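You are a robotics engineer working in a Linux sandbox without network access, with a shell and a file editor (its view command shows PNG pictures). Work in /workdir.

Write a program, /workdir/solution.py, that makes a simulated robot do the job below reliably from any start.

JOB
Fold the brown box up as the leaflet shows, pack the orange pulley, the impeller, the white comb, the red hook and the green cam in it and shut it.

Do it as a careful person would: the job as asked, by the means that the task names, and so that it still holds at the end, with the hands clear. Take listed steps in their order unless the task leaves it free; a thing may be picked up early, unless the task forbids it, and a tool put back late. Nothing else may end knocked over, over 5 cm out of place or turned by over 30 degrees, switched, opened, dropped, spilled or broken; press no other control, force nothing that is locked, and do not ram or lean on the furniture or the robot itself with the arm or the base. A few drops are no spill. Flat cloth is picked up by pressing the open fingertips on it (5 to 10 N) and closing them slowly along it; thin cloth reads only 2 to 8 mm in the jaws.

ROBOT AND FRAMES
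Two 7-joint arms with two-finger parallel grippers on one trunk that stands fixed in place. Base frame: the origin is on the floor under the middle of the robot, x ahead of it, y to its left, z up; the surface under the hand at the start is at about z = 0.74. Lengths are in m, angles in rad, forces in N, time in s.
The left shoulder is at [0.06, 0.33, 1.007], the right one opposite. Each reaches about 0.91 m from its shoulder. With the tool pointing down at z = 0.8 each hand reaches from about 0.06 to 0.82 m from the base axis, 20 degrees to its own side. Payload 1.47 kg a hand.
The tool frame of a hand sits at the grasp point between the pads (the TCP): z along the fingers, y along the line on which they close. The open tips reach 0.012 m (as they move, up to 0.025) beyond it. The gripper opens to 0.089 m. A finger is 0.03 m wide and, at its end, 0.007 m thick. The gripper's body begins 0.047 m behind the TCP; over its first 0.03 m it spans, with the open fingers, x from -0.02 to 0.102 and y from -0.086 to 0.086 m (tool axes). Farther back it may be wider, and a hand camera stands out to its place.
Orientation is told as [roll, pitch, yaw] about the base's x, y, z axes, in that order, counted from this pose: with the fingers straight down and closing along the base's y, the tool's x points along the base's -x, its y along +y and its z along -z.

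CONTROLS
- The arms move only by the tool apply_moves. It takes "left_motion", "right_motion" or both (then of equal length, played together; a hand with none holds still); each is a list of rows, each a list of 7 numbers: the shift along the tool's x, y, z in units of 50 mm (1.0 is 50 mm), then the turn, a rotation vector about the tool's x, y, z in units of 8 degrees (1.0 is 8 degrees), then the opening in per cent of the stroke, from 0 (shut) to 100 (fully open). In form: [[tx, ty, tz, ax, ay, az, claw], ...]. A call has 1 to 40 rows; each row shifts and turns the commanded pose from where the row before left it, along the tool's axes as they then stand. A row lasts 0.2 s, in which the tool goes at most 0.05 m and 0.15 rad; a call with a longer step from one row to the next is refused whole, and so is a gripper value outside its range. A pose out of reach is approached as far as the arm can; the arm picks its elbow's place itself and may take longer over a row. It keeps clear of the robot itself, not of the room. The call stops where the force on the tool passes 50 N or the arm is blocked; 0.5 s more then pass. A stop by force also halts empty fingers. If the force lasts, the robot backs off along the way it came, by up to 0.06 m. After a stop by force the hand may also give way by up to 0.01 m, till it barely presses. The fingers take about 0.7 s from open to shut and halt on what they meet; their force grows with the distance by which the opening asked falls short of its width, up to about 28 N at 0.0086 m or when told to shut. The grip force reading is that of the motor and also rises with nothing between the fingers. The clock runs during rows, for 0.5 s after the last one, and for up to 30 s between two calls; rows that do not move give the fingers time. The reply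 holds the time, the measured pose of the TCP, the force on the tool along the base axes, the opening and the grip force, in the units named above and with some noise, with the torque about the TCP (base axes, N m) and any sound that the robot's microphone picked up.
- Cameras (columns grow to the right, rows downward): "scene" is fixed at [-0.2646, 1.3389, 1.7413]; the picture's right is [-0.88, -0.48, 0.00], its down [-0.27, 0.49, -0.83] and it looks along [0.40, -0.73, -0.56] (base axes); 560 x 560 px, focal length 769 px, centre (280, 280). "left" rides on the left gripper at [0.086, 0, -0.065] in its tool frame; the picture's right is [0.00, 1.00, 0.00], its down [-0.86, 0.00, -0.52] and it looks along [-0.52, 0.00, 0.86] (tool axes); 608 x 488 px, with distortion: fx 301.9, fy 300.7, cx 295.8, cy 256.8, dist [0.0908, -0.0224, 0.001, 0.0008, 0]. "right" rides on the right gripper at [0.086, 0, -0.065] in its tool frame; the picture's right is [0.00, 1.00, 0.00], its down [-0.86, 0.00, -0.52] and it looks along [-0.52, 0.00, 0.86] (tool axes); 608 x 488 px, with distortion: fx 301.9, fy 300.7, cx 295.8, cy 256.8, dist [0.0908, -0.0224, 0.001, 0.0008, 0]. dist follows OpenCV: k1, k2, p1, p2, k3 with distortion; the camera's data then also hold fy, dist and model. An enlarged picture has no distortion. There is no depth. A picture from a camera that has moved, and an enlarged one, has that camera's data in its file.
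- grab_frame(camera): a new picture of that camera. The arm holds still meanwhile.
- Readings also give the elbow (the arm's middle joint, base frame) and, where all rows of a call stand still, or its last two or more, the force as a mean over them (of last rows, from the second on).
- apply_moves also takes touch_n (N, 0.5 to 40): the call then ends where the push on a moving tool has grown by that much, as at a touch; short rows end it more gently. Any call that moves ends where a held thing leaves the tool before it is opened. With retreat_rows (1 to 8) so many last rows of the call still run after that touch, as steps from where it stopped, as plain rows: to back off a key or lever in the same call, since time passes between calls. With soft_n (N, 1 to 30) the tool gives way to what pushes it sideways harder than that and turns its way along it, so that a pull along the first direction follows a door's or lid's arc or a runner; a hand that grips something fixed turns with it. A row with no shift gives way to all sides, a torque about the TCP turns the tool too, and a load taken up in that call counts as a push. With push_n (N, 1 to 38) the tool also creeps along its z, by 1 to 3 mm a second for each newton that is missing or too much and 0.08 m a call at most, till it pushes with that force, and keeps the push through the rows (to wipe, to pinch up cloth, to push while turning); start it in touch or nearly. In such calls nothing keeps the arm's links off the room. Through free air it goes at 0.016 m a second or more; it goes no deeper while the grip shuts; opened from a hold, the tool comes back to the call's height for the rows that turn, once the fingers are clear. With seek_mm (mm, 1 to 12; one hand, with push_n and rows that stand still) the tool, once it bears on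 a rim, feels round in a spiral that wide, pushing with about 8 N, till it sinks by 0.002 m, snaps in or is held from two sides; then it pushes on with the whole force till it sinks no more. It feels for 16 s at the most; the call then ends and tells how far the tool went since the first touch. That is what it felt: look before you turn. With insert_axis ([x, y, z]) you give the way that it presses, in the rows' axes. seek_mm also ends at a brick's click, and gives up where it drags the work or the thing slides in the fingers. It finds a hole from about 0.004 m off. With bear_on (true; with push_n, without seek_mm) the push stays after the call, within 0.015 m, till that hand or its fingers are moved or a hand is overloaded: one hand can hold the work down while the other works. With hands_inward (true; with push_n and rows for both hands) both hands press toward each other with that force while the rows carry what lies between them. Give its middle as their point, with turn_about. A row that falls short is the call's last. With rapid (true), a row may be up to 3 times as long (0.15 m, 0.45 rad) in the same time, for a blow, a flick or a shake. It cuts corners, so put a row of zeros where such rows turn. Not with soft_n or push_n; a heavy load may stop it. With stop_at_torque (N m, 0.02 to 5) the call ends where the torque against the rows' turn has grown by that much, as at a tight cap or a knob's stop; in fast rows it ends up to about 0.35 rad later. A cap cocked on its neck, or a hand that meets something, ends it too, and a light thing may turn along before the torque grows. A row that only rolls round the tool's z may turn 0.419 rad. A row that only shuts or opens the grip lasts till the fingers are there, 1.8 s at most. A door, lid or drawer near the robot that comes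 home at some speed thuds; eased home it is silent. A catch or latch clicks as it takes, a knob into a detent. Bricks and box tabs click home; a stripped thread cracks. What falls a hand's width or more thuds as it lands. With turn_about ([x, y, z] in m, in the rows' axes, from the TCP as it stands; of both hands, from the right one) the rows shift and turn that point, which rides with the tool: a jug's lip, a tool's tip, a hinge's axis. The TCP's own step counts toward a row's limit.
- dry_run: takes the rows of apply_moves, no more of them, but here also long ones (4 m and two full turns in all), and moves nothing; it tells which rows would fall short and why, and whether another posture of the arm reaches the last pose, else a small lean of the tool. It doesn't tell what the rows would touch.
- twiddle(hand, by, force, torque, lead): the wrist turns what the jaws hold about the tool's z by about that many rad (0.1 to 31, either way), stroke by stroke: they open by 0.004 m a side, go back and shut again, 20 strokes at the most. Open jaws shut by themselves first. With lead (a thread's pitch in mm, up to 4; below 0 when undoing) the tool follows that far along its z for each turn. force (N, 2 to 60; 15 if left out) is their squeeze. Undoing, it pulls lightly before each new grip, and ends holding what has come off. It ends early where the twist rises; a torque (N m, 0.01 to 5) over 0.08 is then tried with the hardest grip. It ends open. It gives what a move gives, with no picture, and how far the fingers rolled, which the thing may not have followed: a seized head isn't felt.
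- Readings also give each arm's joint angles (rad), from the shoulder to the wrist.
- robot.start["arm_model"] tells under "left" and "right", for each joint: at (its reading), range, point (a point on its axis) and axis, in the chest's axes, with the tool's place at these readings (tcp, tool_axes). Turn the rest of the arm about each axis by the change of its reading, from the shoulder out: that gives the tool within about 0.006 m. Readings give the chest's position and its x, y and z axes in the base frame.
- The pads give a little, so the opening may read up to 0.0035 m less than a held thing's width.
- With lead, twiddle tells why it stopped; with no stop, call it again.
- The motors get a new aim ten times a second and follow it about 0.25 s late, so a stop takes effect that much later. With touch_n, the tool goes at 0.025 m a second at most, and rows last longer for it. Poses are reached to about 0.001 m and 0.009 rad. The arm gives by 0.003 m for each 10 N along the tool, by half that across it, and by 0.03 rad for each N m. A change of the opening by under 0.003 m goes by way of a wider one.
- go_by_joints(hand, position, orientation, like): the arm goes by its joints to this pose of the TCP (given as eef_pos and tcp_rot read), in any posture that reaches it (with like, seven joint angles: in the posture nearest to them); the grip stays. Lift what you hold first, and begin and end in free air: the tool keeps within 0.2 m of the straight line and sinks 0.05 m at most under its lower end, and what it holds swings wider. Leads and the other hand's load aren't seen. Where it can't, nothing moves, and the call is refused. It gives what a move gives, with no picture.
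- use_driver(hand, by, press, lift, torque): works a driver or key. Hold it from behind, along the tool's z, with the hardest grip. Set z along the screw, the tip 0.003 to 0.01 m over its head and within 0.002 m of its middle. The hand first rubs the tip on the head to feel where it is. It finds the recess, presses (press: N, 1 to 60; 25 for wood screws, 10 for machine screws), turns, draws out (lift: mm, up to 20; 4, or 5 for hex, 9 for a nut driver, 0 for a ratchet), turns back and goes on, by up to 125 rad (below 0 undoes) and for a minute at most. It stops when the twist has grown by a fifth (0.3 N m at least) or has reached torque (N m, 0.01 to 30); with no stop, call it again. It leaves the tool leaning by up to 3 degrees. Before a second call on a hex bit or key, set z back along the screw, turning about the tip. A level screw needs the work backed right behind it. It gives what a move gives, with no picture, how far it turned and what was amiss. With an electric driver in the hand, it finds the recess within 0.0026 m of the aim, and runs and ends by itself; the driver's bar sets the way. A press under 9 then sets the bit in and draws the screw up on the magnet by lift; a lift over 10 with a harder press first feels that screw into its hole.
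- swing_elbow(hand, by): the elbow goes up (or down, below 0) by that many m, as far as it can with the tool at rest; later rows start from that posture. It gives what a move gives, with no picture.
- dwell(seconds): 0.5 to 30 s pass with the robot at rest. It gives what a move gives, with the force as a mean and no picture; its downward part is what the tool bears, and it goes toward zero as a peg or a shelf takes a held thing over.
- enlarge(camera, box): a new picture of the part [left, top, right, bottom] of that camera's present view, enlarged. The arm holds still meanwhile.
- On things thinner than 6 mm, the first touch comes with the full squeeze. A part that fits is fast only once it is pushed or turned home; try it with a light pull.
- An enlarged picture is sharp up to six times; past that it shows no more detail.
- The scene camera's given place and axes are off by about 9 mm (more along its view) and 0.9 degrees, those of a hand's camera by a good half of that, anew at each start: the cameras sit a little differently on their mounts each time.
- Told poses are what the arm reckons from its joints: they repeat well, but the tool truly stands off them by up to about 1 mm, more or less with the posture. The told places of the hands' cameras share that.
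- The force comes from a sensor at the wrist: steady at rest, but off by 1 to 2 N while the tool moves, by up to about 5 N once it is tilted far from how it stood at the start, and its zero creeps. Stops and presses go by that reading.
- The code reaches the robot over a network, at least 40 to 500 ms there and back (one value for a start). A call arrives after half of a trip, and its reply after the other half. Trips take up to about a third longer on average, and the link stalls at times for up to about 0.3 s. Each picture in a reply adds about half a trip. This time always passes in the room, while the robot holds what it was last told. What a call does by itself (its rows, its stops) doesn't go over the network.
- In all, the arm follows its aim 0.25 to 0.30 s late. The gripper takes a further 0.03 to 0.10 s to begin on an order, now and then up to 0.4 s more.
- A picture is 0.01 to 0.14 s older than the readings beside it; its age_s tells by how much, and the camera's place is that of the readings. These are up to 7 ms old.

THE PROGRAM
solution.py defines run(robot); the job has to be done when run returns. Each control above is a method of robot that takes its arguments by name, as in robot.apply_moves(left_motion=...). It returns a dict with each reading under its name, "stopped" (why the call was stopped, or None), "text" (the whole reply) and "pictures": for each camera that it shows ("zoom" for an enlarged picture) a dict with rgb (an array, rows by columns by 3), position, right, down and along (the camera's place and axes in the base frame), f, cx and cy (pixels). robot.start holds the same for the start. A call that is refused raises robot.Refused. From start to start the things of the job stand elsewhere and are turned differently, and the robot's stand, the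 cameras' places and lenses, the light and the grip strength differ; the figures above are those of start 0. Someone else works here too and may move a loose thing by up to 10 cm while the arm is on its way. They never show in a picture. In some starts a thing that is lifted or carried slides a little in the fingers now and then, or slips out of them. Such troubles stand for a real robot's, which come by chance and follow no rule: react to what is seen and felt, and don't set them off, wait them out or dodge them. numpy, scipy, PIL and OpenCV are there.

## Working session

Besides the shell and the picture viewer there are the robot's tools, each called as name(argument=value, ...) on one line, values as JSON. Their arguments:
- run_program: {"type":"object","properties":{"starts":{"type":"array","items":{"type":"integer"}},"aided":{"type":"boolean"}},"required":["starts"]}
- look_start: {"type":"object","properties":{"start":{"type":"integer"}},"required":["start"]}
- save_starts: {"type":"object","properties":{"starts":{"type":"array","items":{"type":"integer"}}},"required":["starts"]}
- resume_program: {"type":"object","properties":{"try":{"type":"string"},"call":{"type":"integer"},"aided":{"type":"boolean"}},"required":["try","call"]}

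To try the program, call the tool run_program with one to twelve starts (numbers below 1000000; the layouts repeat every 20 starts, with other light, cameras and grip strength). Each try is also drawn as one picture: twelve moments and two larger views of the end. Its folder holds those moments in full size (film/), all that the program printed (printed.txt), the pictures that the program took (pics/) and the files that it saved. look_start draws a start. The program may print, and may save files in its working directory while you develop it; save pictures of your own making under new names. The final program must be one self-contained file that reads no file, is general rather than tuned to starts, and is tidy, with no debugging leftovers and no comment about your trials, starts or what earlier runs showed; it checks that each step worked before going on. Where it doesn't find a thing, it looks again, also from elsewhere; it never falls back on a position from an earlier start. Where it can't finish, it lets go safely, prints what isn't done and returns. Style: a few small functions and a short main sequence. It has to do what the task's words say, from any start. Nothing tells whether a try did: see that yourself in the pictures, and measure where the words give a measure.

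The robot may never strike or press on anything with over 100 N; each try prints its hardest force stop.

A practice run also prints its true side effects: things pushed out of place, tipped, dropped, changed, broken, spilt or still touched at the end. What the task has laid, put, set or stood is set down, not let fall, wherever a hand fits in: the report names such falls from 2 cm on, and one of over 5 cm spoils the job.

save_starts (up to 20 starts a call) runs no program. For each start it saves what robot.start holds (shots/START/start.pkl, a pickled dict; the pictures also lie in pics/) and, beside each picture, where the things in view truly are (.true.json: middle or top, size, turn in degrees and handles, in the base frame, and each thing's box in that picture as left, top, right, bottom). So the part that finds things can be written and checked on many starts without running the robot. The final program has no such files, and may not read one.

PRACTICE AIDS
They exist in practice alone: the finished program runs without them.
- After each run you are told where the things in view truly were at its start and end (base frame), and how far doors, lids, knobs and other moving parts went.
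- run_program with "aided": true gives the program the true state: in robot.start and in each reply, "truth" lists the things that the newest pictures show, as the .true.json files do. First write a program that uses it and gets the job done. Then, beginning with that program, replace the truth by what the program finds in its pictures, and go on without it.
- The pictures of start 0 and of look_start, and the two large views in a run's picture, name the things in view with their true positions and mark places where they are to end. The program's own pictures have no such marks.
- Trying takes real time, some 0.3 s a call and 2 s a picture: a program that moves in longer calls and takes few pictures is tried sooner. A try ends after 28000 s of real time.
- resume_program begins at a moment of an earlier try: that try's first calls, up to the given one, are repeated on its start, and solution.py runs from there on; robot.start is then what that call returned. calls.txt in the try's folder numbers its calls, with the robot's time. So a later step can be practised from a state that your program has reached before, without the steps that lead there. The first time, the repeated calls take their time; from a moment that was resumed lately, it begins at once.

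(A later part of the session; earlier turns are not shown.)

```bash
cd /workdir && wc -l *.py doc.txt && sed -n 1,420p steps.py
```

```text
    13 build.py
   193 core.py
    74 dev.py
     4 dev_solution.py
   986 final.py
    14 geo.py
     8 kin.py
    12 mont.py
    25 rect.py
    13 solution.py
   490 steps.py
    10 t1.py
     9 t2.py
     8 t3.py
    16 t4.py
     6 t5.py
     9 t6.py
    12 top.py
    16 tp.py
    21 tv.py
    27 tv2.py
    15 tv3.py
   302 vision.py
     5 doc.txt
  2288 total
from vision import *
from contextlib import suppress


def park(arms, left=90, right=None, middle=0):
    """Takes the hands up and apart to either side of this v, and turns them to these yaws."""
    arms.move(**{hand: [arms.rise(hand, 170, 0)] for hand in HANDS})
    for hand, yaw, v in zip(HANDS, (left, right), (250, -200)):
        axes = arms.frame.T @ arms.aim[hand].axes if yaw is None else grip(yaw)
        arms.fly(hand, arms.at((0, middle + v, 220), axes))


def let_go(arms):
    """Sets down what a hand still carries, loosens the fingers and lifts both hands off the work."""
    for hand in HANDS:
        with suppress(Snag):
            if arms.carrying and arms.width(hand) > 12:
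                arms.touch(hand, arms.by(hand, -arms.tip(hand)[2] * Z, pace=5), 5)
    arms.carrying = False
    for hand in HANDS:
        width = min(arms.width(hand) + 10, 88)
        with suppress(Snag):
            arms.move(**{hand: [arms.by(hand, 2 * Z, width, 1), arms.by(hand, 70 * Z, width, 10)]})


def look(arms, box, expected=None, middle=0, yaw=90, lean=18, camera=(0, 0, 320)):
    """Looks at the box, measures where it is and the creases that should have moved, and gives the view."""
    park(arms, yaw, middle=middle)
    for shift in ((0, 0, 0), (30, 40, 80), (-30, -40, 80)):
        arms.move(left=[arms.at(middle * V + camera + shift, grip(yaw, 0, lean), offset=CAMERA)])
        view = box.view("left")
        if box.track(view, expected or {}):
            return view
    raise Snag("the box isn't seen as it should be")


def survey(arms, box):
    """Views the blank with each camera from two sides, which also tells how the cameras sit on the hands."""
    def view_from(hand, x, y, z, axes):
        arms.fly(hand, arms.at(arms.to_box((x, y, TABLE + z + height)), arms.frame.T @ axes))
        return box.view(hand)

    for height in (0, 40, -30):
        arms.move(**{hand: [arms.rise(hand, 260, 0)] for hand in HANDS})
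        views = [view_from("right", 400, -170, 300, grip(0, 15)), view_from("left", 400, 190, 300, grip(0, 15)),
                 view_from("left", 440, 200, 250, grip(180, -10)), view_from("left", 400, 450, 280, grip(90)),
                 view_from("right", 400, 0, 300, grip(0, 15, -10)), view_from("right", 440, 50, 250, grip(180, -10, -10))]
        pose = search([views[1], views[4]], {}, vec(440, 120, 0), (176, 176, 51))
        if box.believe(*fit(views, {}, pose, mounts=list(box.mounts.values()))):
            box.table = table_edges(views[1], views[0], box.corners())
            for view in views:
                box.note_parts(view)
            return


def surveyed(arms, box):
    return box.table is not None


def work_spot(box, ys, liked, zones):
    """A pose for the box with table all round its sides and no part in these zones (u, v, half sizes)."""
    def worth(y):
        gaps = [np.linalg.norm(np.maximum(abs(spot[1:3] - (x + u, y + v)) - half, 0))
                for spot in box.parts.values() for u, v, *half in zones]
        return min(gaps + [32]) - 0.02 * abs(y - liked)

    x = max(box.table[0] + 163, 375)
    return vec(x, max(ys, key=worth), 0)


def bring(arms, box, goal, drag):
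    for _ in range(5):
        if np.all(abs(box.pose - goal) < (8, 12, 4.5)):
            return
        drag(arms, box, goal)
        box.pose = goal
        look(arms, box)
    raise Snag("the box doesn't slide into place")


def drag_blank(arms, box, goal):
    """Drags the blank under a finger of each hand, turning a little beyond the goal since the fingers slip."""
    spots = {"left": (vec(50, 45, 0), grip(180, 0, 15)), "right": (-165 * V, grip(180, 0, -15))}
    park(arms, 180, 180)
    ways, holds = {hand: [] for hand in HANDS}, {}
    for hand, (spot, axes) in spots.items():
        hold_down(arms, hand, spot, arms.easy(hand, spot, axes), newtons=10)
        holds[hand] = arms.to_box(arms.aim[hand].tcp), arms.frame.T @ arms.aim[hand].axes
    for pose in np.linspace(box.pose, goal - (0, 0, 0.2 * box.pose[2]), 5)[1:]:
        arms.set_frame(*pose)
        for hand, (tcp, axes) in holds.items():
            ways[hand].append(Stop(arms.to_base(tcp), arms.frame @ axes, 0, 10))
    arms.move(**ways)
    arms.move(**{hand: [arms.by(hand, 16 * Z, pace=6)] for hand in HANDS})


def drag_tray(arms, box, goal):
    wall, axes = vec(0, -78, 30), grip(180)
    park(arms, right=180)
    arms.move(right=[arms.at(wall + 60 * Z, axes, 40), arms.at(wall, axes, 40, 15), arms.at(wall, axes)])
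    arms.set_frame(*goal)
    arms.move(right=[arms.at(wall, axes, 0, 15), arms.at(wall, axes, 40), arms.at(wall + 70 * Z, axes, 40)])


def square_blank(arms, box):
    zones = [(0, -97, 87, 97), (0, 0, 140, 138), (0, -212, 35, 20), (0, 0, 178, 20)]
    bring(arms, box, work_spot(box, range(170, 241, 5), 180, zones), drag_blank)


def hold_down(arms, hand, point, axes, width=0, brace=(0, 0, 0), newtons=25):
    force = newtons * Z + brace
    arms.move(**{hand: [arms.at(point + 85 * Z, axes, width), arms.at(point + 14 * Z, axes, width, 15)]})
    arms.settle(hand)
    card = point + 3 * Z
    arms.move(1, **{hand: [arms.at(card, axes, width, 4), arms.at(card - 0.8 * arms.give(hand, force), axes, width, 4)]})
    arms.bear(hand, force)


def let_up(arms, hand):
    tip, axes, width = arms.tip(hand), arms.frame.T @ arms.aim[hand].axes, arms.aim[hand].width
    width += 8 * (width > 0)
    arms.move(**{hand: [arms.by(hand, 4 * Z, width), arms.at(tip + 3 * Z, axes, width, 5),
                        arms.at(tip + 90 * Z, axes, width)]})


def press_edge(arms, hand, hinge, out, length, axes, newtons, width=0):
    """Sets a hand's lower finger on the table and presses it against a panel's edge. Gives a maker of way points."""
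    nose, slack = (-15 * np.sign(axes[:, 0] @ out), -(width / 2 + 4) * np.sign(round(axes[2, 1], 3)), 0), 0

    def at(distance, z, pace=40, load=0, lift=0, axes=axes):
        point = hinge + (distance + slack) * out + z * Z - arms.give(hand, load * out + lift * Z)
        return arms.at(point, axes, width, pace, nose)

    arms.move(**{hand: [at(length + 7, 85), at(length + 7, 6, 15)]})
    arms.settle(hand)
    arms.move(1, **{hand: [at(length + 7, -0.7, 3), at(length, -0.7, 3), at(length, -0.7, 2.5, newtons)]})
    if arms.force(hand) @ out > 2:
        arms.bear(hand, newtons * out + 2 * Z)
        slack = np.clip((arms.tip(hand, nose) - hinge) @ out - length, -5, 5)
    return at


def fold_panel(arms, hand, hinge, out, length, axes, angle):
    """Raises a flat panel a little by its edge, gets under it and holds it bent far over, as card springs back."""
    at, lever = press_edge(arms, hand, hinge, out, length, axes, 13), 0.8 * length
    way = [at(length * c, length * s, 4, 13) for c, s in map(polar, (8, 16, 24, 32))]
    way += [at(length + 8, length * 0.53, 8), at(length + 8, 1, 15), at(length, 1, 5, 10)]
    way += [at(length * c, length * s - 10, 6, 10) for c, s in map(polar, range(20, 56, 7))]
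    way += [at(lever * c + 1.5 * s, lever * s - 1.5 * c, 10, 6) for c, s in map(polar, np.linspace(70, angle - 20, 5))]
    c, s = polar(angle)
    arms.move(22, **{hand: way + [at(lever * c, lever * s + 3, 4, 10 * s, -10 * c)]})
    arms.move(**{hand: [at(-15, 50, 15), at(10, 90, 20)]})


def fold_edgewise(arms, s, middle, half_width, length, lean, angle):
    """Folds the panel on the near (-1) or far (1) edge of the base or the lid, which the other hand holds down."""
    hand, holder = HANDS[::s]
    park(arms, 180, 0, 0.9 * middle)
    hold_down(arms, holder, middle * V - 45 * s * U, grip(90 - 90 * s, 0, -25 * s), brace=-4 * s * U)
    fold_panel(arms, hand, middle * V + half_width * s * U, s * U, length, grip(90 + 90 * s, 0, lean * s), angle)
    let_up(arms, holder)


def fold_side(arms, box, s):
    square_blank(arms, box)
    fold_edgewise(arms, s, 0, 86.5, 53, 15, 147)


def side_stands(arms, box, s):
    look(arms, box, {("side", s): 85, ("ear", s, -1): -12, ("ear", s, 1): -12})
    return box.folds["side", s] > 72


def sweep_ear(arms, hand, s, e, axes):
    """Sweeps an ear round with one finger and pinches it against its side to crease it."""
    def at(du, dv, z=20, width=0, pace=15):
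        point, finger = vec(s * (86.5 + du), e * (78.5 + dv), z), (0, -np.sign(s * axes[0, 1]) * (width / 2 + 4), 0)
        return arms.at(point, arms.easy(hand, point + s * width / 2 * U, axes), width, pace, finger)

    arms.move(12, **{hand: [at(48, 35, 90, pace=40), at(48, 35), at(48, 35), at(18, 58), at(0, 61), at(-23, 55),
                            at(-40, 38), at(-42, 34, 20, 76, 1.2), at(-46, 15, 20, 76), at(-42, -10, 20, 76),
                            at(-24, -25, 20, 26, 3)]})
    arms.move(**{hand: [at(-76, -25, 20, 84, 8), at(-66, -25, 20, 84, 6), at(-66, -25, 90, 84, 30)]})


def fold_ears(arms, box, e):
    """Folds in the two ears at the front (-1) or the back (1)."""
    hand, holder = HANDS[::e]
    park(arms, 270, 90)
    hold_down(arms, holder, (-70 if e > 0 else 45) * V, grip(180 - 90 * e, 0, -10 * e), 50)
    for s in (-1, 1):
        if box.folds["ear", s, e] < 50:
            sweep_ear(arms, hand, s, e, grip(180 + 90 * e, 0, 8 * e))
    let_up(arms, holder)


def ears_in(arms, box, e):
    look(arms, box, {name: 85 for s in (-1, 1) for name in (("side", s), ("ear", s, e))})
    return min(box.folds["ear", s, e] for s in (-1, 1)) > 50


def raise_front(arms):
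    """One finger lifts the inner wall's edge by friction, so that the other gets below it and pushes the wall up."""
    at, below = press_edge(arms, "right", vec(-25, -81.5, 0), -V, 110, grip(86, -1), 11, 44), grip(94, 18)
    arms.move(right=[at(109.5, 9, 3, 11, axes=grip(86, 8)), at(108.5, 18, 3, 10, axes=grip(86, 18))])
    arc = [(111, 18, 9), (106, 36, 5), (99, 50, 3), (91, 61, 3), (81, 72, 3), (66, 84, 3), (50, 94, 3), (33, 101, 3),
           (15, 104, 3), (-3, 102, 3)]
    arms.move(10, right=[at(distance, z, 6, load, axes=below) for distance, z, load in arc])
    arms.move(right=[at(40, 102, 15, axes=below), at(115, 85, 20)])


def roll_front(arms):
    """One finger backs the front wall while the other rolls the inner wall over the ears and down."""
    def jaws(outer, inner, pace=6):
        a, b = (vec(0, -81.5 - distance, z) for distance, z in (outer, inner))
        lean = np.degrees(np.arctan2(b[2] - a[2], b[1] - a[1]))
        return arms.at((a + b) / 2, grip(180, 0, -lean), np.linalg.norm(b - a), pace)

    arms.move(right=[jaws((138, 45), (103, 80), 20), jaws((123, 37), (88, 72), 10)])
    arms.settle("right")
    arms.move(right=[jaws((88, 43), (53, 78)), jaws((53, 53), (18, 88)), jaws((25, 56), (-10, 91))])
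    for outer, inner in [((13, 49), (-24, 84)), ((7, 40), (-27, 68)), ((5, 35), (-24, 57)), ((4, 30), (-21, 50)),
                         ((3, 27), (-21, 40)), ((2.5, 20), (-26, 28)), ((2.5, 12), (-33, 12)), ((3, 9), (-24, 6)),
                         ((2, 8), (-16, 7)), ((1.5, 8), (-9, 8))]:
        arms.move(1, right=[jaws(outer, inner)])
        if arms.force("right")[2] > 32:
            raise Snag("the inner wall jams")
    arms.move(2, right=[arms.at((0, -78, 9), grip(180), 0, 4)])
    arms.move(right=[arms.at((0, -78, z), grip(180), 30, pace) for z, pace in ((12, 4), (16, 4), (75, 40))])


def fold_front(arms, box):
    """Raises and rolls the front wall, then presses on its top till the tabs click into their slots."""
    rolled = box.folds.get("front", 0) > 84
    park(arms, 270, 180 if rolled else 90)
    hold_down(arms, "left", 45 * V, grip(270, 0, 10), 50)
    if not rolled:
        arms.clicks = 0
        raise_front(arms)
        roll_front(arms)
    for u, z in ((0, 51), (-45, 49), (45, 49)):
        if arms.clicks < 2:
            arms.move(2, right=[arms.at((u, -74, height), grip(180), 0, pace) for height, pace in ((80, 8), (60, 5), (z, 2))])
            arms.move(right=[arms.at((u, -74, 80), grip(180))])
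    let_up(arms, "left")


def front_locked(arms, box):
    walls = {name: 89 for s in (-1, 1) for name in (("side", s), ("ear", s, -1))}
    look(arms, box, {"front": 90, "rim": 82, "inner": 98, **walls})
    if box.folds["front"] > 84:
        box.folds.update(rim=82, inner=98)
        return arms.clicks >= 2
    return False


def fold_back(arms, box):
    """Draws the lid onto the table, then creases the back wall by pinning it and tipping the tray up."""
    if box.folds.get("base", 0) < 5:
        last = int(min(130, box.table[1] - 360))
        zones = [(0, 0, 90, 85), (0, -102, 20, 20), (0, 227, 165, 20)]
        bring(arms, box, work_spot(box, range(last, min(last, 20) - 1, -5), 50, zones), drag_tray)
    park(arms, 180, 90)
    hold_down(arms, "left", vec(-8, 108, 0), grip(180, 0, 35), brace=4 * V)
    at = press_edge(arms, "right", 81.5 * V, -V, 164.5, grip(90), 9)

    def arc(angles, load, radius=164.5):
        return [at(radius * c - 6 * s, radius * s + 6 * c, 10, load * c, load * s) for c, s in map(polar, angles)]

    arms.move(15, right=arc(range(0, 91, 9), 9))
    arms.move(right=arc((80, 70, 60), 6) + arc([50], 0, 170) + arc([45], 0, 200))
    let_up(arms, "left")


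def back_creased(arms, box):
    look(arms, box, {"base": 38, "back": 38}, 120)
    return box.folds["back"] > 25


def fold_wing(arms, box, s):
    fold_edgewise(arms, s, 227, 82, 44.5, 20, 155)


def wing_stands(arms, box, s):
    look(arms, box, {("wing", s): 95}, 200)
    return box.folds["wing", s] > 84


def fold_flap(arms, box):
    """Folds the flap only part way, so that its spring will hold it against the front wall."""
    park(arms, 270, 0, 200)
    hold_down(arms, "right", 190 * V, grip(0, 0, -25), brace=-4 * V)
    fold_panel(arms, "left", 288 * V, V, 44, grip(270), 103)
    let_up(arms, "right")


def flap_stands(arms, box):
    look(arms, box, {"flap": 62}, 230)
    return box.folds["flap"] > 48


def lower_tray(arms, box):
    park(arms, 180, 90, 150)
    arc = [vec(0, 81.5 - 160 * c + 56 * s, 1.5 + 160 * s + 56 * c) for c, s in map(polar, range(60, -1, -10))]
    arms.move(right=[arms.at(point, grip(90), 0, 15) for point in arc])


def tray_level(arms, box):
    look(arms, box, {"base": 0, "back": box.folds["back"]}, 40)
    return box.folds["base"] < 6


def span(hand, point):
    return np.linalg.norm(point[:2] - SHOULDER[hand][:2])


def grip_room(box, name, yaw, tray):
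    """The least gap that the fingers and the camera keep to other parts and to the box, if that lies at tray."""
    spot, ahead, across = box.parts[name][1:3], vec(*polar(yaw)), vec(*polar(yaw + 90))
    fingers = vec(*[spot + a * ahead + side * (PARTS[name].width / 2 + out) * across
                    for out in (12, 23, 34) for side in (-1, 1) for a in (-16, 16)])
    u, v = (fingers - tray).T
    camera = spot - 102 * ahead - tray
    gaps = [*abs(np.maximum(abs(u) - 86.5, -78 - v)) - 4, max(abs(camera[0]) - 115, 70 - camera[1])]
    gaps += [np.linalg.norm(fingers[:4] - other[1:3], axis=1).min() - 22 for key, other in box.parts.items() if key != name]
    return min(gaps)


def plan_grip(arms, box, name):
    """The hand, the place of its tips, its axes, and how far the tray should first slide to make room."""
    part, spot = PARTS[name], box.parts[name][1:3]
    hand = "left" if span("right", spot) > max(675, span("left", spot)) else "right"
    liked = np.degrees(np.arctan2(*(spot - SHOULDER[hand][:2])[::-1])) + (-35 if hand == "right" else 35)
    yaws = range(0, 360, 10) if part.width == part.length else box.parts[name][3] + vec(90, 270)
    slides = [slide for slide in range(-120, 151, 30) if not slide or not box.holds(spot)
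              and 0 < box.pose[1] + slide < 220 and span(hand, box.pose + (40, 30 + slide, 0)) < 700]

    def worth(plan):
        room = grip_room(box, name, plan[0], box.pose[:2] + (0, plan[1]))
        return min(room, 5) + 0.1 * min(room, 20) + 2 * polar(plan[0] - liked)[0] - 0.3 * abs(plan[1]) ** 0.5

    yaw, slide = max(((yaw, slide) for yaw in yaws for slide in slides), key=worth)
    point = arms.to_box((*spot, TABLE + 3 * box.holds(spot)))
    axes = arms.easy(hand, point, arms.frame.T @ grip(yaw))
    return hand, point + (3 + 15 * abs(axes[2, 0]) + part.width / 2 * abs(axes[2, 1])) * Z, axes, slide


def seek_part(arms, box, name):
    """Looks over the table from one place after another till the part is seen."""
    park(arms)
    for x, y, yaw in ((420, -170, -10), (560, -120, -10), (350, -200, -90), (520, 0, -10), (480, -200, -180)):
        arms.fly("right", arms.at(arms.to_box((x, y, TABLE + 270)), arms.frame.T @ grip(yaw)))
        if name in box.note_parts(box.view("right")):
            return
    if name not in box.note_parts(look(arms, box, middle=100, camera=(0, 0, 420))):
        raise Snag(f"the {name} isn't found")


def hover(arms, box, name):
    """Brings a hand over the part, till the part is seen to lie where it was thought to. Gives the grip."""
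    for _ in range(6):
        if name not in box.parts:
            seek_part(arms, box, name)
        hand, point, axes, slide = plan_grip(arms, box, name)
        if slide:
            bring(arms, box, vec(box.pose[0], box.pose[1] + slide, 0), drag_tray)
            continue
        park(arms, 0 if hand == "left" else 90, middle=-60 if hand == "left" else 50)
        arms.move(**{hand: [arms.by(hand, width=88)]})
        arms.fly(hand, arms.at(point + 120 * Z, axes, 88))
        thought = box.parts.pop(name)
        if name in box.note_parts(box.view(hand)) and np.linalg.norm(box.parts[name][1:3] - thought[1:3]) < 10:
            plan = plan_grip(arms, box, name)
            if plan[0] == hand and not plan[3]:
                return plan[:3]
    raise Snag(f"the {name} can't be got at")


def pick(arms, box, name):
    hand, point, axes = hover(arms, box, name)
    width = PARTS[name].width
    arms.fly(hand, arms.at(point + 120 * Z, axes, 88))
    arms.move(**{hand: [arms.at(point + 60 * Z, axes, width + 18), arms.at(point + 25 * Z, axes, width + 18, 12)]})
    if arms.touch(hand, arms.at(point, axes, width + 18, 5), 6) and arms.tip(hand)[2] > point[2] + 5:
        raise Snag(f"the fingers don't get round the {name}")
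    arms.move(2, **{hand: [arms.at(point, axes, width)._replace(width=0)]})
    arms.carrying = True
    if not 12 < arms.width(hand) < width + 12:
        raise Snag(f"the {name} isn't gripped")
    arms.move(**{hand: [arms.by(hand, 90 * Z, pace=20)]})
    return hand


def set_down(arms, hand, name):
    berth, width = vec(*PARTS[name].berth, 0), arms.width(hand)
    axes = arms.easy(hand, berth, grip(0 if arms.aim[hand].axes[0, 0] < 0 else 180))

    def at(z, pace):
        return arms.at(berth + z * Z, axes, width, pace)._replace(width=0)

    arms.fly(hand, at(93, 0))
    arms.move(**{hand: [at(70, 15), at(30, 8)]})
    arms.touch(hand, at(1, 5), 5)
    if arms.tip(hand)[2] > 24 or arms.width(hand) < 12:
        raise Snag(f"the {name} doesn't get down into the box")
    arms.carrying = False
    arms.move(1, **{hand: [arms.by(hand, width=arms.width(hand) + 9)]})
    arms.move(**{hand: [arms.by(hand, 25 * Z, pace=10), arms.by(hand, 100 * Z)]})


def pack(arms, box):
    for name in PARTS:
        if name not in box.packed:
            attempt(arms, lambda: set_down(arms, pick(arms, box, name), name))
            all_packed(arms, box)


def all_packed(arms, box):
    box.note_contents(look(arms, box, middle=20))
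    return len(box.packed) == len(PARTS)
```

```bash
cd /workdir && sed -n 420,500p steps.py && cat doc.txt && cat vision.py
```

```text
    return len(box.packed) == len(PARTS)


def shut_lid(arms, box):
    """The left hand spans back wall and lid and rolls them shut. The right backs the box and tucks the flap in."""
    def spanning(distance, z, lean, pace=10):
        return arms.at((0, 81.5 + distance, z), grip(180, 0, lean), 60, pace, (0, -30, 0))

    def face(v, z, lean=0, pace=10):
        return arms.at((0, v, z), grip(90, 0, lean), 0, pace, (-15, 0, 0))

    park(arms, 180, 90, 60)
    arms.move(left=[spanning(250, 150, 45, 40), spanning(250, 38, 72, 20)],
              right=[face(-110, 110, -25, 40), face(-100, 40, -25, 15)])
    arms.move(left=[spanning(60, 35, 72, 20), spanning(36, 35, 72), spanning(18, 42, 72), spanning(-1, 45, 72)],
              right=[face(-83, 40, -25)] * 4)
    arms.move(left=[spanning(-1, 45, 29, 6)])
    arms.move(right=[face(-115, 45, -25), face(-115, 60), face(-72, 60, 0, 4)])
    arms.move(left=[spanning(-1, 45, 15, 3)])
    arms.move(right=[face(-112, 62), face(-112, 42, -20), face(-83, 42, -20, 6)])
    arms.move(10, left=[spanning(-1, 45, 6, 3), spanning(-1, 45, -4, 2)])
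    arms.move(left=[arms.by("left", (0, 5, 6), 68, 3), arms.by("left", (0, 30, 120), 68, 8)])
    arms.move(right=[face(-105, 45, -20), face(-105, 150, -20)])


def lid_shut(arms, box):
    look(arms, box, {"back": 90, "lid": 92, "flap": 88}, yaw=270, lean=25, camera=(0, 250, 270))
    return box.folds["back"] + box.folds["lid"] > 176


STEPS = [
    ("find the flat box", survey, surveyed),
    ("fold up the near side", fold_side, side_stands, -1),
    ("fold up the far side", fold_side, side_stands, 1),
    ("fold in the back ears", fold_ears, ears_in, 1),
    ("fold in the front ears", fold_ears, ears_in, -1),
    ("fold and lock the front wall", fold_front, front_locked),
    ("fold the back wall", fold_back, back_creased),
    ("fold the near wing", fold_wing, wing_stands, -1),
    ("fold the far wing", fold_wing, wing_stands, 1),
    ("fold the lid's flap", fold_flap, flap_stands),
    ("set the tray level", lower_tray, tray_level),
    ("pack the five parts", pack, all_packed),
    ("shut the lid", shut_lid, lid_shut)]


def attempt(arms, action):
    """Runs an action and gives its result. If it hits a snag, says so and lets go."""
    try:
        return action()
    except (Snag, arms.robot.Refused) as trouble:
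        print("Snag:", trouble)
        let_go(arms)


def achieve(arms, box, action, check, *args):
    for _ in range(4):
        attempt(arms, lambda: action(arms, box, *args))
        if check(arms, box, *args):
            return True
    return False


def run(robot):
    arms = Arms(robot)
    box = Box(arms)
    for number, (_, *step) in enumerate(STEPS):
        if not attempt(arms, lambda: achieve(arms, box, *step)):
            print("Not done:", "; ".join(job for job, *_ in STEPS[number:]))
            return
    print("The box is folded, packed and shut.")
"""Folds the mailer box in the leaflet's order, packs the five parts in it and shuts it.

Lengths are in mm and angles in degrees. The box's frame lies on the table under the middle of the base panel,
with v toward the lid, u across it (away from the robot) and z up.
"""
from core import *
import cv2
from scipy.ndimage import map_coordinates
from scipy.optimize import least_squares

TABLE = 740
CAMERA = (86, 0, -89)
PLAN_CORNER = vec(120, -450)
PLAN = np.dstack([*np.mgrid[:740, :1100] + PLAN_CORNER[:, None, None], np.full((740, 1100), TABLE)])
Part = namedtuple("Part", "hue strength light levels width length berth")
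PARTS = {
    "red hook": Part((0, 9), (0.25, 1), 0.25, (2, 16), 50, 31, (-52, -17)),
    "white comb": Part((0, 181), (-1, 0.17), 1.3, (16,), 22, 54, (-40, 35)),
    "orange pulley": Part((18, 7), (0.46, 1), 1.0, (16,), 42, 42, (47, -21)),
    "green cam": Part((130, 25), (0.16, 1), 0.25, (2, 16), 32, 45, (36, 31)),
    "impeller": Part((222, 18), (0.25, 1), 0.25, (2, 16), 47, 47, (-4, -18))}
Panel = namedtuple("Panel", "parent out hinge outline")


def both_halves(*half):
    return [*half, *[(-u, v) for u, v in half[::-1]]]


def blank():
    """The flat box as a tree of panels, each with the way out over its crease and the crease's distance."""
    panels = {
        "base": Panel(None, -V, -81.5, both_halves((86.5, -81.5), (86.5, 81.5))),
        "front": Panel("base", -V, 81.5, both_halves((86.5, -81.5), (86.5, -134.5))),
        "rim": Panel("front", -V, 134.5, both_halves((84, -134.5), (84, -141.3))),
        "inner": Panel("rim", -V, 141.3, both_halves((83.5, -141.3), (81.3, -191.5))),
        "back": Panel("base", V, 81.5, both_halves((86.5, 81.5), (86.5, 134.5))),
        "lid": Panel("back", V, 134.5, both_halves((82, 134.5), (82, 288))),
        "flap": Panel("lid", V, 288, both_halves((77, 288), (65, 332)))}
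    ear = [(89.5, 78.5), (137.5, 78.5), (137.5, 117.5), (127.5, 137.5), (89.5, 137.5)]
    wing = [(82, 140.5), (90, 142.5), (101, 149.5), (110, 160.5), (120, 177), (126.5, 191.5), (126.5, 264), (82, 281)]
    for s in (-1, 1):
        side = [(86.5 * s, -78.5), (139.5 * s, -78.5), (139.5 * s, 78.5), (86.5 * s, 78.5)]
        panels["side", s] = Panel("base", s * U, 86.5, side)
        panels["wing", s] = Panel("lid", s * U, 82, vec(*wing) * (s, 1))
        panels["tab", s] = Panel("inner", -V, 0, [(32 * s, -191), (66 * s, -191), (66 * s, -194.3), (32 * s, -194.3)])
        for e in (-1, 1):
            panels["ear", s, e] = Panel(("side", s), e * V, 78.5, vec(*ear) * (s, e))
    return panels


PANELS = blank()


def slabs(folds):
    """The corners of each panel in the frame of the box, with the creases bent by these angles."""
    places, corners = {None: (np.eye(3), np.zeros(3))}, []
    for name, (parent, out, hinge, outline) in PANELS.items():
        bend = Rotation.from_rotvec(np.cross(out, Z) * folds.get(name, 0), degrees=True).as_matrix()
        pivot, (rotation, shift) = hinge * out + 1.5 * Z, places[parent]
        rotation, shift = places[name] = rotation @ bend, shift + rotation @ (pivot - bend @ pivot)
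        corners.append(vec(*[(u, v, z) for z in (0, 3) for u, v in outline]) @ rotation.T + shift)
    return corners


def placed(points, pose):
    return points @ turn("z", pose[2]).T + (pose[0], pose[1], TABLE)


class View:
    """A picture of a hand's camera, freed of distortion. The mount is the camera's offset from its told place."""

    def __init__(self, shot, mount):
        self.lens = np.array([[shot["f"], 0, shot["cx"]], [0, shot["fy"], shot["cy"]], [0, 0, 1]])
        self.rgb = cv2.undistort(shot["rgb"], self.lens, np.array(shot["dist"])).astype(np.float32)
        self.position, self.mount = 1000 * np.array(shot["position"]), mount
        self.axes = np.array([shot["right"], shot["down"], shot["along"]])
        smooth = cv2.GaussianBlur(self.rgb, (0, 0), 0.8) + 4
        self.warmth = np.log(smooth[..., 0] / smooth[..., 2])
        self.light = smooth.max(axis=2)
        self.clear = cv2.erode(np.float32(self.light > 55), np.ones((5, 5)))

    def project(self, points):
        spin = Rotation.from_rotvec(self.mount[3:], degrees=True).as_matrix()
        rays = ((points - self.position) @ self.axes.T + self.mount[:3]) @ (self.lens @ spin).T
        return rays[..., :2] / np.maximum(rays[..., 2:], 20)

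    def plan(self, image, height=0):
        """The image as a map of the level plane at this height over the table, 1 mm to a pixel."""
        return cv2.remap(image, np.float32(self.project(PLAN + height * Z)), None, cv2.INTER_LINEAR)

    def silhouette(self, corners):
        mask = np.zeros(self.light.shape, np.float32)
        for slab in corners:
            cv2.fillConvexPoly(mask, cv2.convexHull(np.int32(16 * self.project(slab))), 1, shift=4)
        return mask

    def outline(self, corners):
        """Spots along the box's outline, each as two corners and a share of the way, and the outward normals."""
        spots, first, flat = [], 0, self.project(np.vstack(corners))
        for slab in corners:
            ring = first + cv2.convexHull(np.float32(flat[first:first + len(slab)]), returnPoints=False)[:, 0]
            for a, b in zip(ring, np.roll(ring, -1)):
                length = min(np.linalg.norm(flat[b] - flat[a]), 600)
                spots += [(a, b, step / length) for step in np.arange(3, length - 3, 5)]
            first += len(slab)
        spots = np.array(spots)
        along = flat[spots[:, 1].astype(int)] - flat[spots[:, 0].astype(int)]
        normals = along[:, ::-1] * (1, -1) / np.linalg.norm(along, axis=1, keepdims=True)
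        beyond = self.project(points_at(spots, corners))[:, None] + vec(2, 4, 6)[:, None] * normals[:, None]
        free = sample(self.silhouette(corners), beyond).max(axis=1) < 0.5
        return spots[free], normals[free]

    def edges(self, pixels, normals, reach):
        """Along each normal, how far out the card ends (nan if it doesn't), and whether that spot is in view."""
        steps = np.arange(-reach - 2, reach + 2.1, 0.5)
        lines = pixels[:, None] + steps[:, None] * normals[:, None]
        warmth = sample(self.warmth, lines)
        drop = warmth[:, :-8] - warmth[:, 8:]
        best = (drop - 0.01 * abs(steps[4:-4])).argmax(axis=1)[:, None]
        slope = np.maximum(-np.gradient(warmth, axis=1), 0) ** 2 * (abs(np.arange(len(steps)) - 4 - best) <= 4)
        offsets = (slope * steps).sum(axis=1) / (slope.sum(axis=1) + 1e-9) - 0.35
        seen = sample(self.clear, lines[:, ::4]).min(axis=1) > 0.5
        return np.where(seen & (drop.max(axis=1) > 0.2), offsets, np.nan), seen


def sample(image, pixels):
    return map_coordinates(image, [pixels[..., 1], pixels[..., 0]], order=1)


def points_at(spots, corners):
    corners, share = np.vstack(corners), spots[:, 2:]
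    return (1 - share) * corners[spots[:, 0].astype(int)] + share * corners[spots[:, 1].astype(int)]


def search(views, folds, pose, span):
    """The pose within span (mm, mm, degrees) of this one at which most of the outline parts card from table."""
    shifts = np.stack(np.meshgrid(*[np.arange(-s, s + 1, 8) for s in span[:2]], [0]), -1).reshape(-1, 1, 3)
    best = []
    for yaw in pose[2] + np.arange(-span[2], span[2] + 1, 3):
        corners, score = [placed(slab, (*pose[:2], yaw)) for slab in slabs(folds)], 0
        for view in views:
            spots, normals = (a[::2] for a in view.outline(corners))
            pixels = view.project(points_at(spots, corners) + shifts)
            inside, outside = pixels - 6 * normals, pixels + 6 * normals
            drop = np.clip(sample(view.warmth, inside) - sample(view.warmth, outside), -0.4, 0.4)
            score = score + (drop * sample(view.clear, inside) * sample(view.clear, outside)).sum(axis=1)
        best.append((score.max(), *(pose[:2] + shifts[score.argmax(), 0, :2]), yaw))
    return vec(*max(best)[1:])


def fit(views, folds, pose, loose=(), mounts=()):
    """Fits the pose, the loose creases and the given mounts to the card's edges. Also tells the share that fits."""
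    start = np.concatenate([pose, [folds.get(name, 0) for name in loose], *mounts])
    spread = np.concatenate([(8, 8, 3), [3] * len(loose), *[(3, 3, 3, 0.3, 0.3, 0.3)] * len(mounts)])
    folds, values = dict(folds), start

    def shape(values):
        folds.update(zip(loose, values[3:]))
        for mount, offset in zip(mounts, values[3 + len(loose):].reshape(-1, 6)):
            mount[:] = offset
        return [placed(slab, values) for slab in slabs(folds)]

    def misses(values):
        corners = shape(values)
        gaps = [((view.project(points_at(spots, corners)) - goals) * normals).sum(axis=1)
                for view, spots, normals, goals in matches]
        return np.concatenate([*gaps, 0.3 * (values - start) / spread])

    for reach in (12, 8, 4, 2):
        corners, matches, in_view = shape(values), [], 0
        for view in views:
            spots, normals = view.outline(corners)
            pixels = view.project(points_at(spots, corners))
            offsets, seen = view.edges(pixels, normals, reach)
            found, in_view = np.isfinite(offsets), in_view + seen.sum()
            matches.append((view, spots[found], normals[found], (pixels + offsets[:, None] * normals)[found]))
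        values = least_squares(misses, values, bounds=(start - 6 * spread, start + 6 * spread), x_scale=spread,
                               loss="cauchy", f_scale=reach / 4, max_nfev=8).x
    gaps = misses(values)[:-len(values)]
    return values[:3], folds, (abs(gaps) < 3).sum() / max(in_view, 40)


def bare(view, corners):
    """The map of where the view is hidden by neither the fingers nor the box."""
    return view.plan(view.clear * (1 - cv2.dilate(view.silhouette(corners), np.ones((7, 7))))) > 0.9


def table_edges(left_view, right_view, corners):
    """The x of the table's near edge and the y of its left edge."""
    def colours(view):
        colour = np.log(view.plan(cv2.GaussianBlur(view.rgb, (0, 0), 1.5)) + 4)
        return np.where(bare(view, corners)[..., None], colour - 0.7 * colour.mean(axis=2, keepdims=True), np.nan)

    def first_step(strip, least):
        steps = np.ma.masked_invalid(strip[8:] - strip[:-8])
        size = np.linalg.norm(np.ma.median(steps, axis=1).filled(0), axis=1) * (steps.count(axis=1)[:, 0] > least)
        if size.max() < 0.03:
            raise Snag("the table's edge isn't seen")
        first = np.argmax(size > 0.03)
        return 4 + first + np.average(np.arange(14), weights=np.append(size, [0] * 14)[first:first + 14] ** 2)

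    near = 420 - first_step(colours(right_view)[300::-1, 50:600:2], 110)
    row = int(near - PLAN_CORNER[0])
    return near, 330 + first_step(colours(left_view)[row + 10:row + 330:2, 780:].transpose(1, 0, 2), 40)


def hues(view, table):
    """Hue, strength and lightness of the picture, measured against the grey of the table."""
    grey = np.median(view.plan(view.rgb)[table], axis=0)
    return cv2.split(cv2.cvtColor(cv2.GaussianBlur(view.rgb, (0, 0), 0.7) / grey, cv2.COLOR_RGB2HSV))


def footprint(view, colours, part, floor=0):
    """The map of where the part's colour shows at each of its levels: its top, and its foot if its flanks show."""
    hue, strength, light = colours
    mask = (abs((hue - part.hue[0] + 180) % 360 - 180) < part.hue[1]) & (light > part.light)
    mask = np.float32(mask & (strength > part.strength[0]) & (strength <= part.strength[1]))
    return np.all([view.plan(mask, floor + level) > 0.4 for level in part.levels], axis=0)


def find_part(blobs, clutter, part):
    """All blobs that have the part's size and lie free, each as (misfit, x, y, direction of its width)."""
    blobs = cv2.morphologyEx(np.uint8(blobs), cv2.MORPH_CLOSE, np.ones((5, 5)))
    angles, found = np.arange(180), []
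    across = np.array(polar(angles))
    for contour in cv2.findContours(blobs, cv2.RETR_EXTERNAL, cv2.CHAIN_APPROX_NONE)[0]:
        spans = (contour[:, 0, ::-1] + PLAN_CORNER) @ across
        size, middle = np.ptp(spans, axis=0) + 1, (spans.max(axis=0) + spans.min(axis=0)) / 2
        misfit = np.hypot(size - part.width, np.roll(size, -90) - part.length)
        best = (misfit + 0.5 * size).argmin()
        centre = np.linalg.solve(across[:, [best, best - 90]].T, middle[[best, best - 90]])
        if misfit[best] < 10:
            ring = centre + np.vstack([radius * side * across.T for radius in (40, 46) for side in (-1, 1)])
            crowded = sample(clutter, (ring - PLAN_CORNER)[:, ::-1]).mean()
            found.append((misfit[best] + 20 * crowded, *centre, best))
    return sorted(spot for spot in found if spot[0] < 14)


def scan(view, folds, pose, name):
    """The angle of a crease at which the box's silhouette best covers the card in the picture."""
    def cover(angle):
        return view.silhouette([placed(slab, pose) for slab in slabs({**folds, name: angle})])

    card = view.warmth > np.median(view.warmth[cover(folds[name]) * view.clear > 0]) - 0.2
    return min(range(-15, 116, 5), key=lambda a: (abs(cover(a) - card) * view.clear).sum() + 2 * abs(a - folds[name]))


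class Box:
    """What the pictures have shown: the box's pose and creases, the table's edges and where the parts lie."""

    def __init__(self, arms):
        self.arms, self.pose, self.folds, self.table, self.parts, self.packed = arms, None, {}, None, {}, []
        self.mounts = {hand: np.zeros(6) for hand in HANDS}

    def view(self, hand):
        return View(self.arms.robot.grab_frame(camera=hand)["pictures"][hand], self.mounts[hand])

    def corners(self):
        return [placed(slab, self.pose) for slab in slabs(self.folds)]

    def believe(self, pose, folds, share):
        """Takes a fit for true if most of the outline bears it out."""
        if share > 0.85:
            self.pose, self.folds = pose, folds
            self.arms.set_frame(*pose)
        return share > 0.85

    def track(self, view, expected):
        """Finds the box near where it was, else farther off, and measures the creases that should have moved."""
        guesses = [{**self.folds, **expected}] + [{**dict.fromkeys(expected, 0), **self.folds}] * bool(expected)
        for span in ((0, 0, 0), (32, 32, 9), (136, 136, 36)):
            for folds in map(dict, guesses):
                pose = fit([view], folds, search([view], folds, self.pose, span))[0]
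                for name in expected:
                    folds[name] = scan(view, folds, pose, name)
                if self.believe(*fit([view], folds, pose, list(expected))):
                    return True
        return False

    def holds(self, spot):
        return bool(np.all(abs(spot - self.pose[:2]) < 80))

    def table_map(self):
        near, left = self.table
        return (PLAN[..., 0] > near) & (PLAN[..., 0] < near + 460) & (PLAN[..., 1] < left)

    def note_parts(self, view):
        """Notes where the parts in this view lie and gives their names."""
        table, corners, seen = self.table_map(), self.corners(), []
        _, strength, light = colours = hues(view, table & bare(view, corners))
        clutter = 1 - view.plan(np.maximum((abs(light - 0.97) < 0.22) & (strength < 0.12), view.silhouette(corners)))
        for name, part in PARTS.items():
            for spot in find_part(footprint(view, colours, part) & table, clutter, part)[:1]:
                if name not in self.parts or spot[0] < self.parts[name][0] + 3:
                    self.parts[name] = vec(*spot)
                    seen.append(name)
        return seen

    def note_contents(self, view):
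        """Notes which parts lie in the tray, clear of where the lid's wings and flap will come."""
        colours, self.packed = hues(view, self.table_map() & bare(view, self.corners())), []
        for name, part in PARTS.items():
            u, v, _ = self.arms.to_box(PLAN[footprint(view, colours, part, 3)]).T
            inside, clear = (abs(u) < 85) & (abs(v) < 80), (abs(u) < 78) & (abs(v - 4) < 72)
            if clear.sum() > max(120, 0.95 * inside.sum()):
                self.packed.append(name)
        self.note_parts(view)
```

```bash
cd /workdir; cat solution.py; ls old; ls runs | tail -40
```

```text
import sys; sys.path.insert(0,'/workdir')
from dev import *
def run(robot):
    t=robot.start['t']; src={293:'066_start16',306:'066_start13'}.get(round(t),'070_start16')
    arms,box=setup(robot,src,5); arms.joints=False
    def ang():
        arms.robot.grab_frame(camera='right'); T=dict(arms.robot.truth); return ' '.join(short(n)+'%.0f'%T[n]['now'] for n in ('brown box front wall','brown box wall top','brown box inner wall',"brown box left front ear") if n in T)
    mv=arms.move
    def move(*a,**k):
        mv(*a,**k)
        if 'right' in k and 'left' not in k: print(f(arms.tip('right')),f(arms.force('right')),'w%.1f'%arms.width('right'),'g%.0f'%arms.reply['right_grasp_force'],ang())
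    arms.move=move
    fold_front(arms,box); print(arms.clicks)
core5.py
core6.py
core7.py
dev5.py
lib.py
steps.py
steps5.py
steps6.py
steps7.py
vision6.py
vision7.py
054_start0
054_start19
054_start27
054_start9
055_start0
055_start10
056_start6
057_start0
057_start10
058_start0
059_start10
060_start10
061_start10
062_start0
062_start16
062_start19
062_start4
062_start6
062_start9
063_start4
064_start4
065_start4
066_start0
066_start13
066_start16
066_start19
066_start6
066_start9
067_start16
068_start16
069_start0
070_start1
070_start13
070_start16
070_start2
070_start3
070_start5
070_start7
070_start8
071_start16
```

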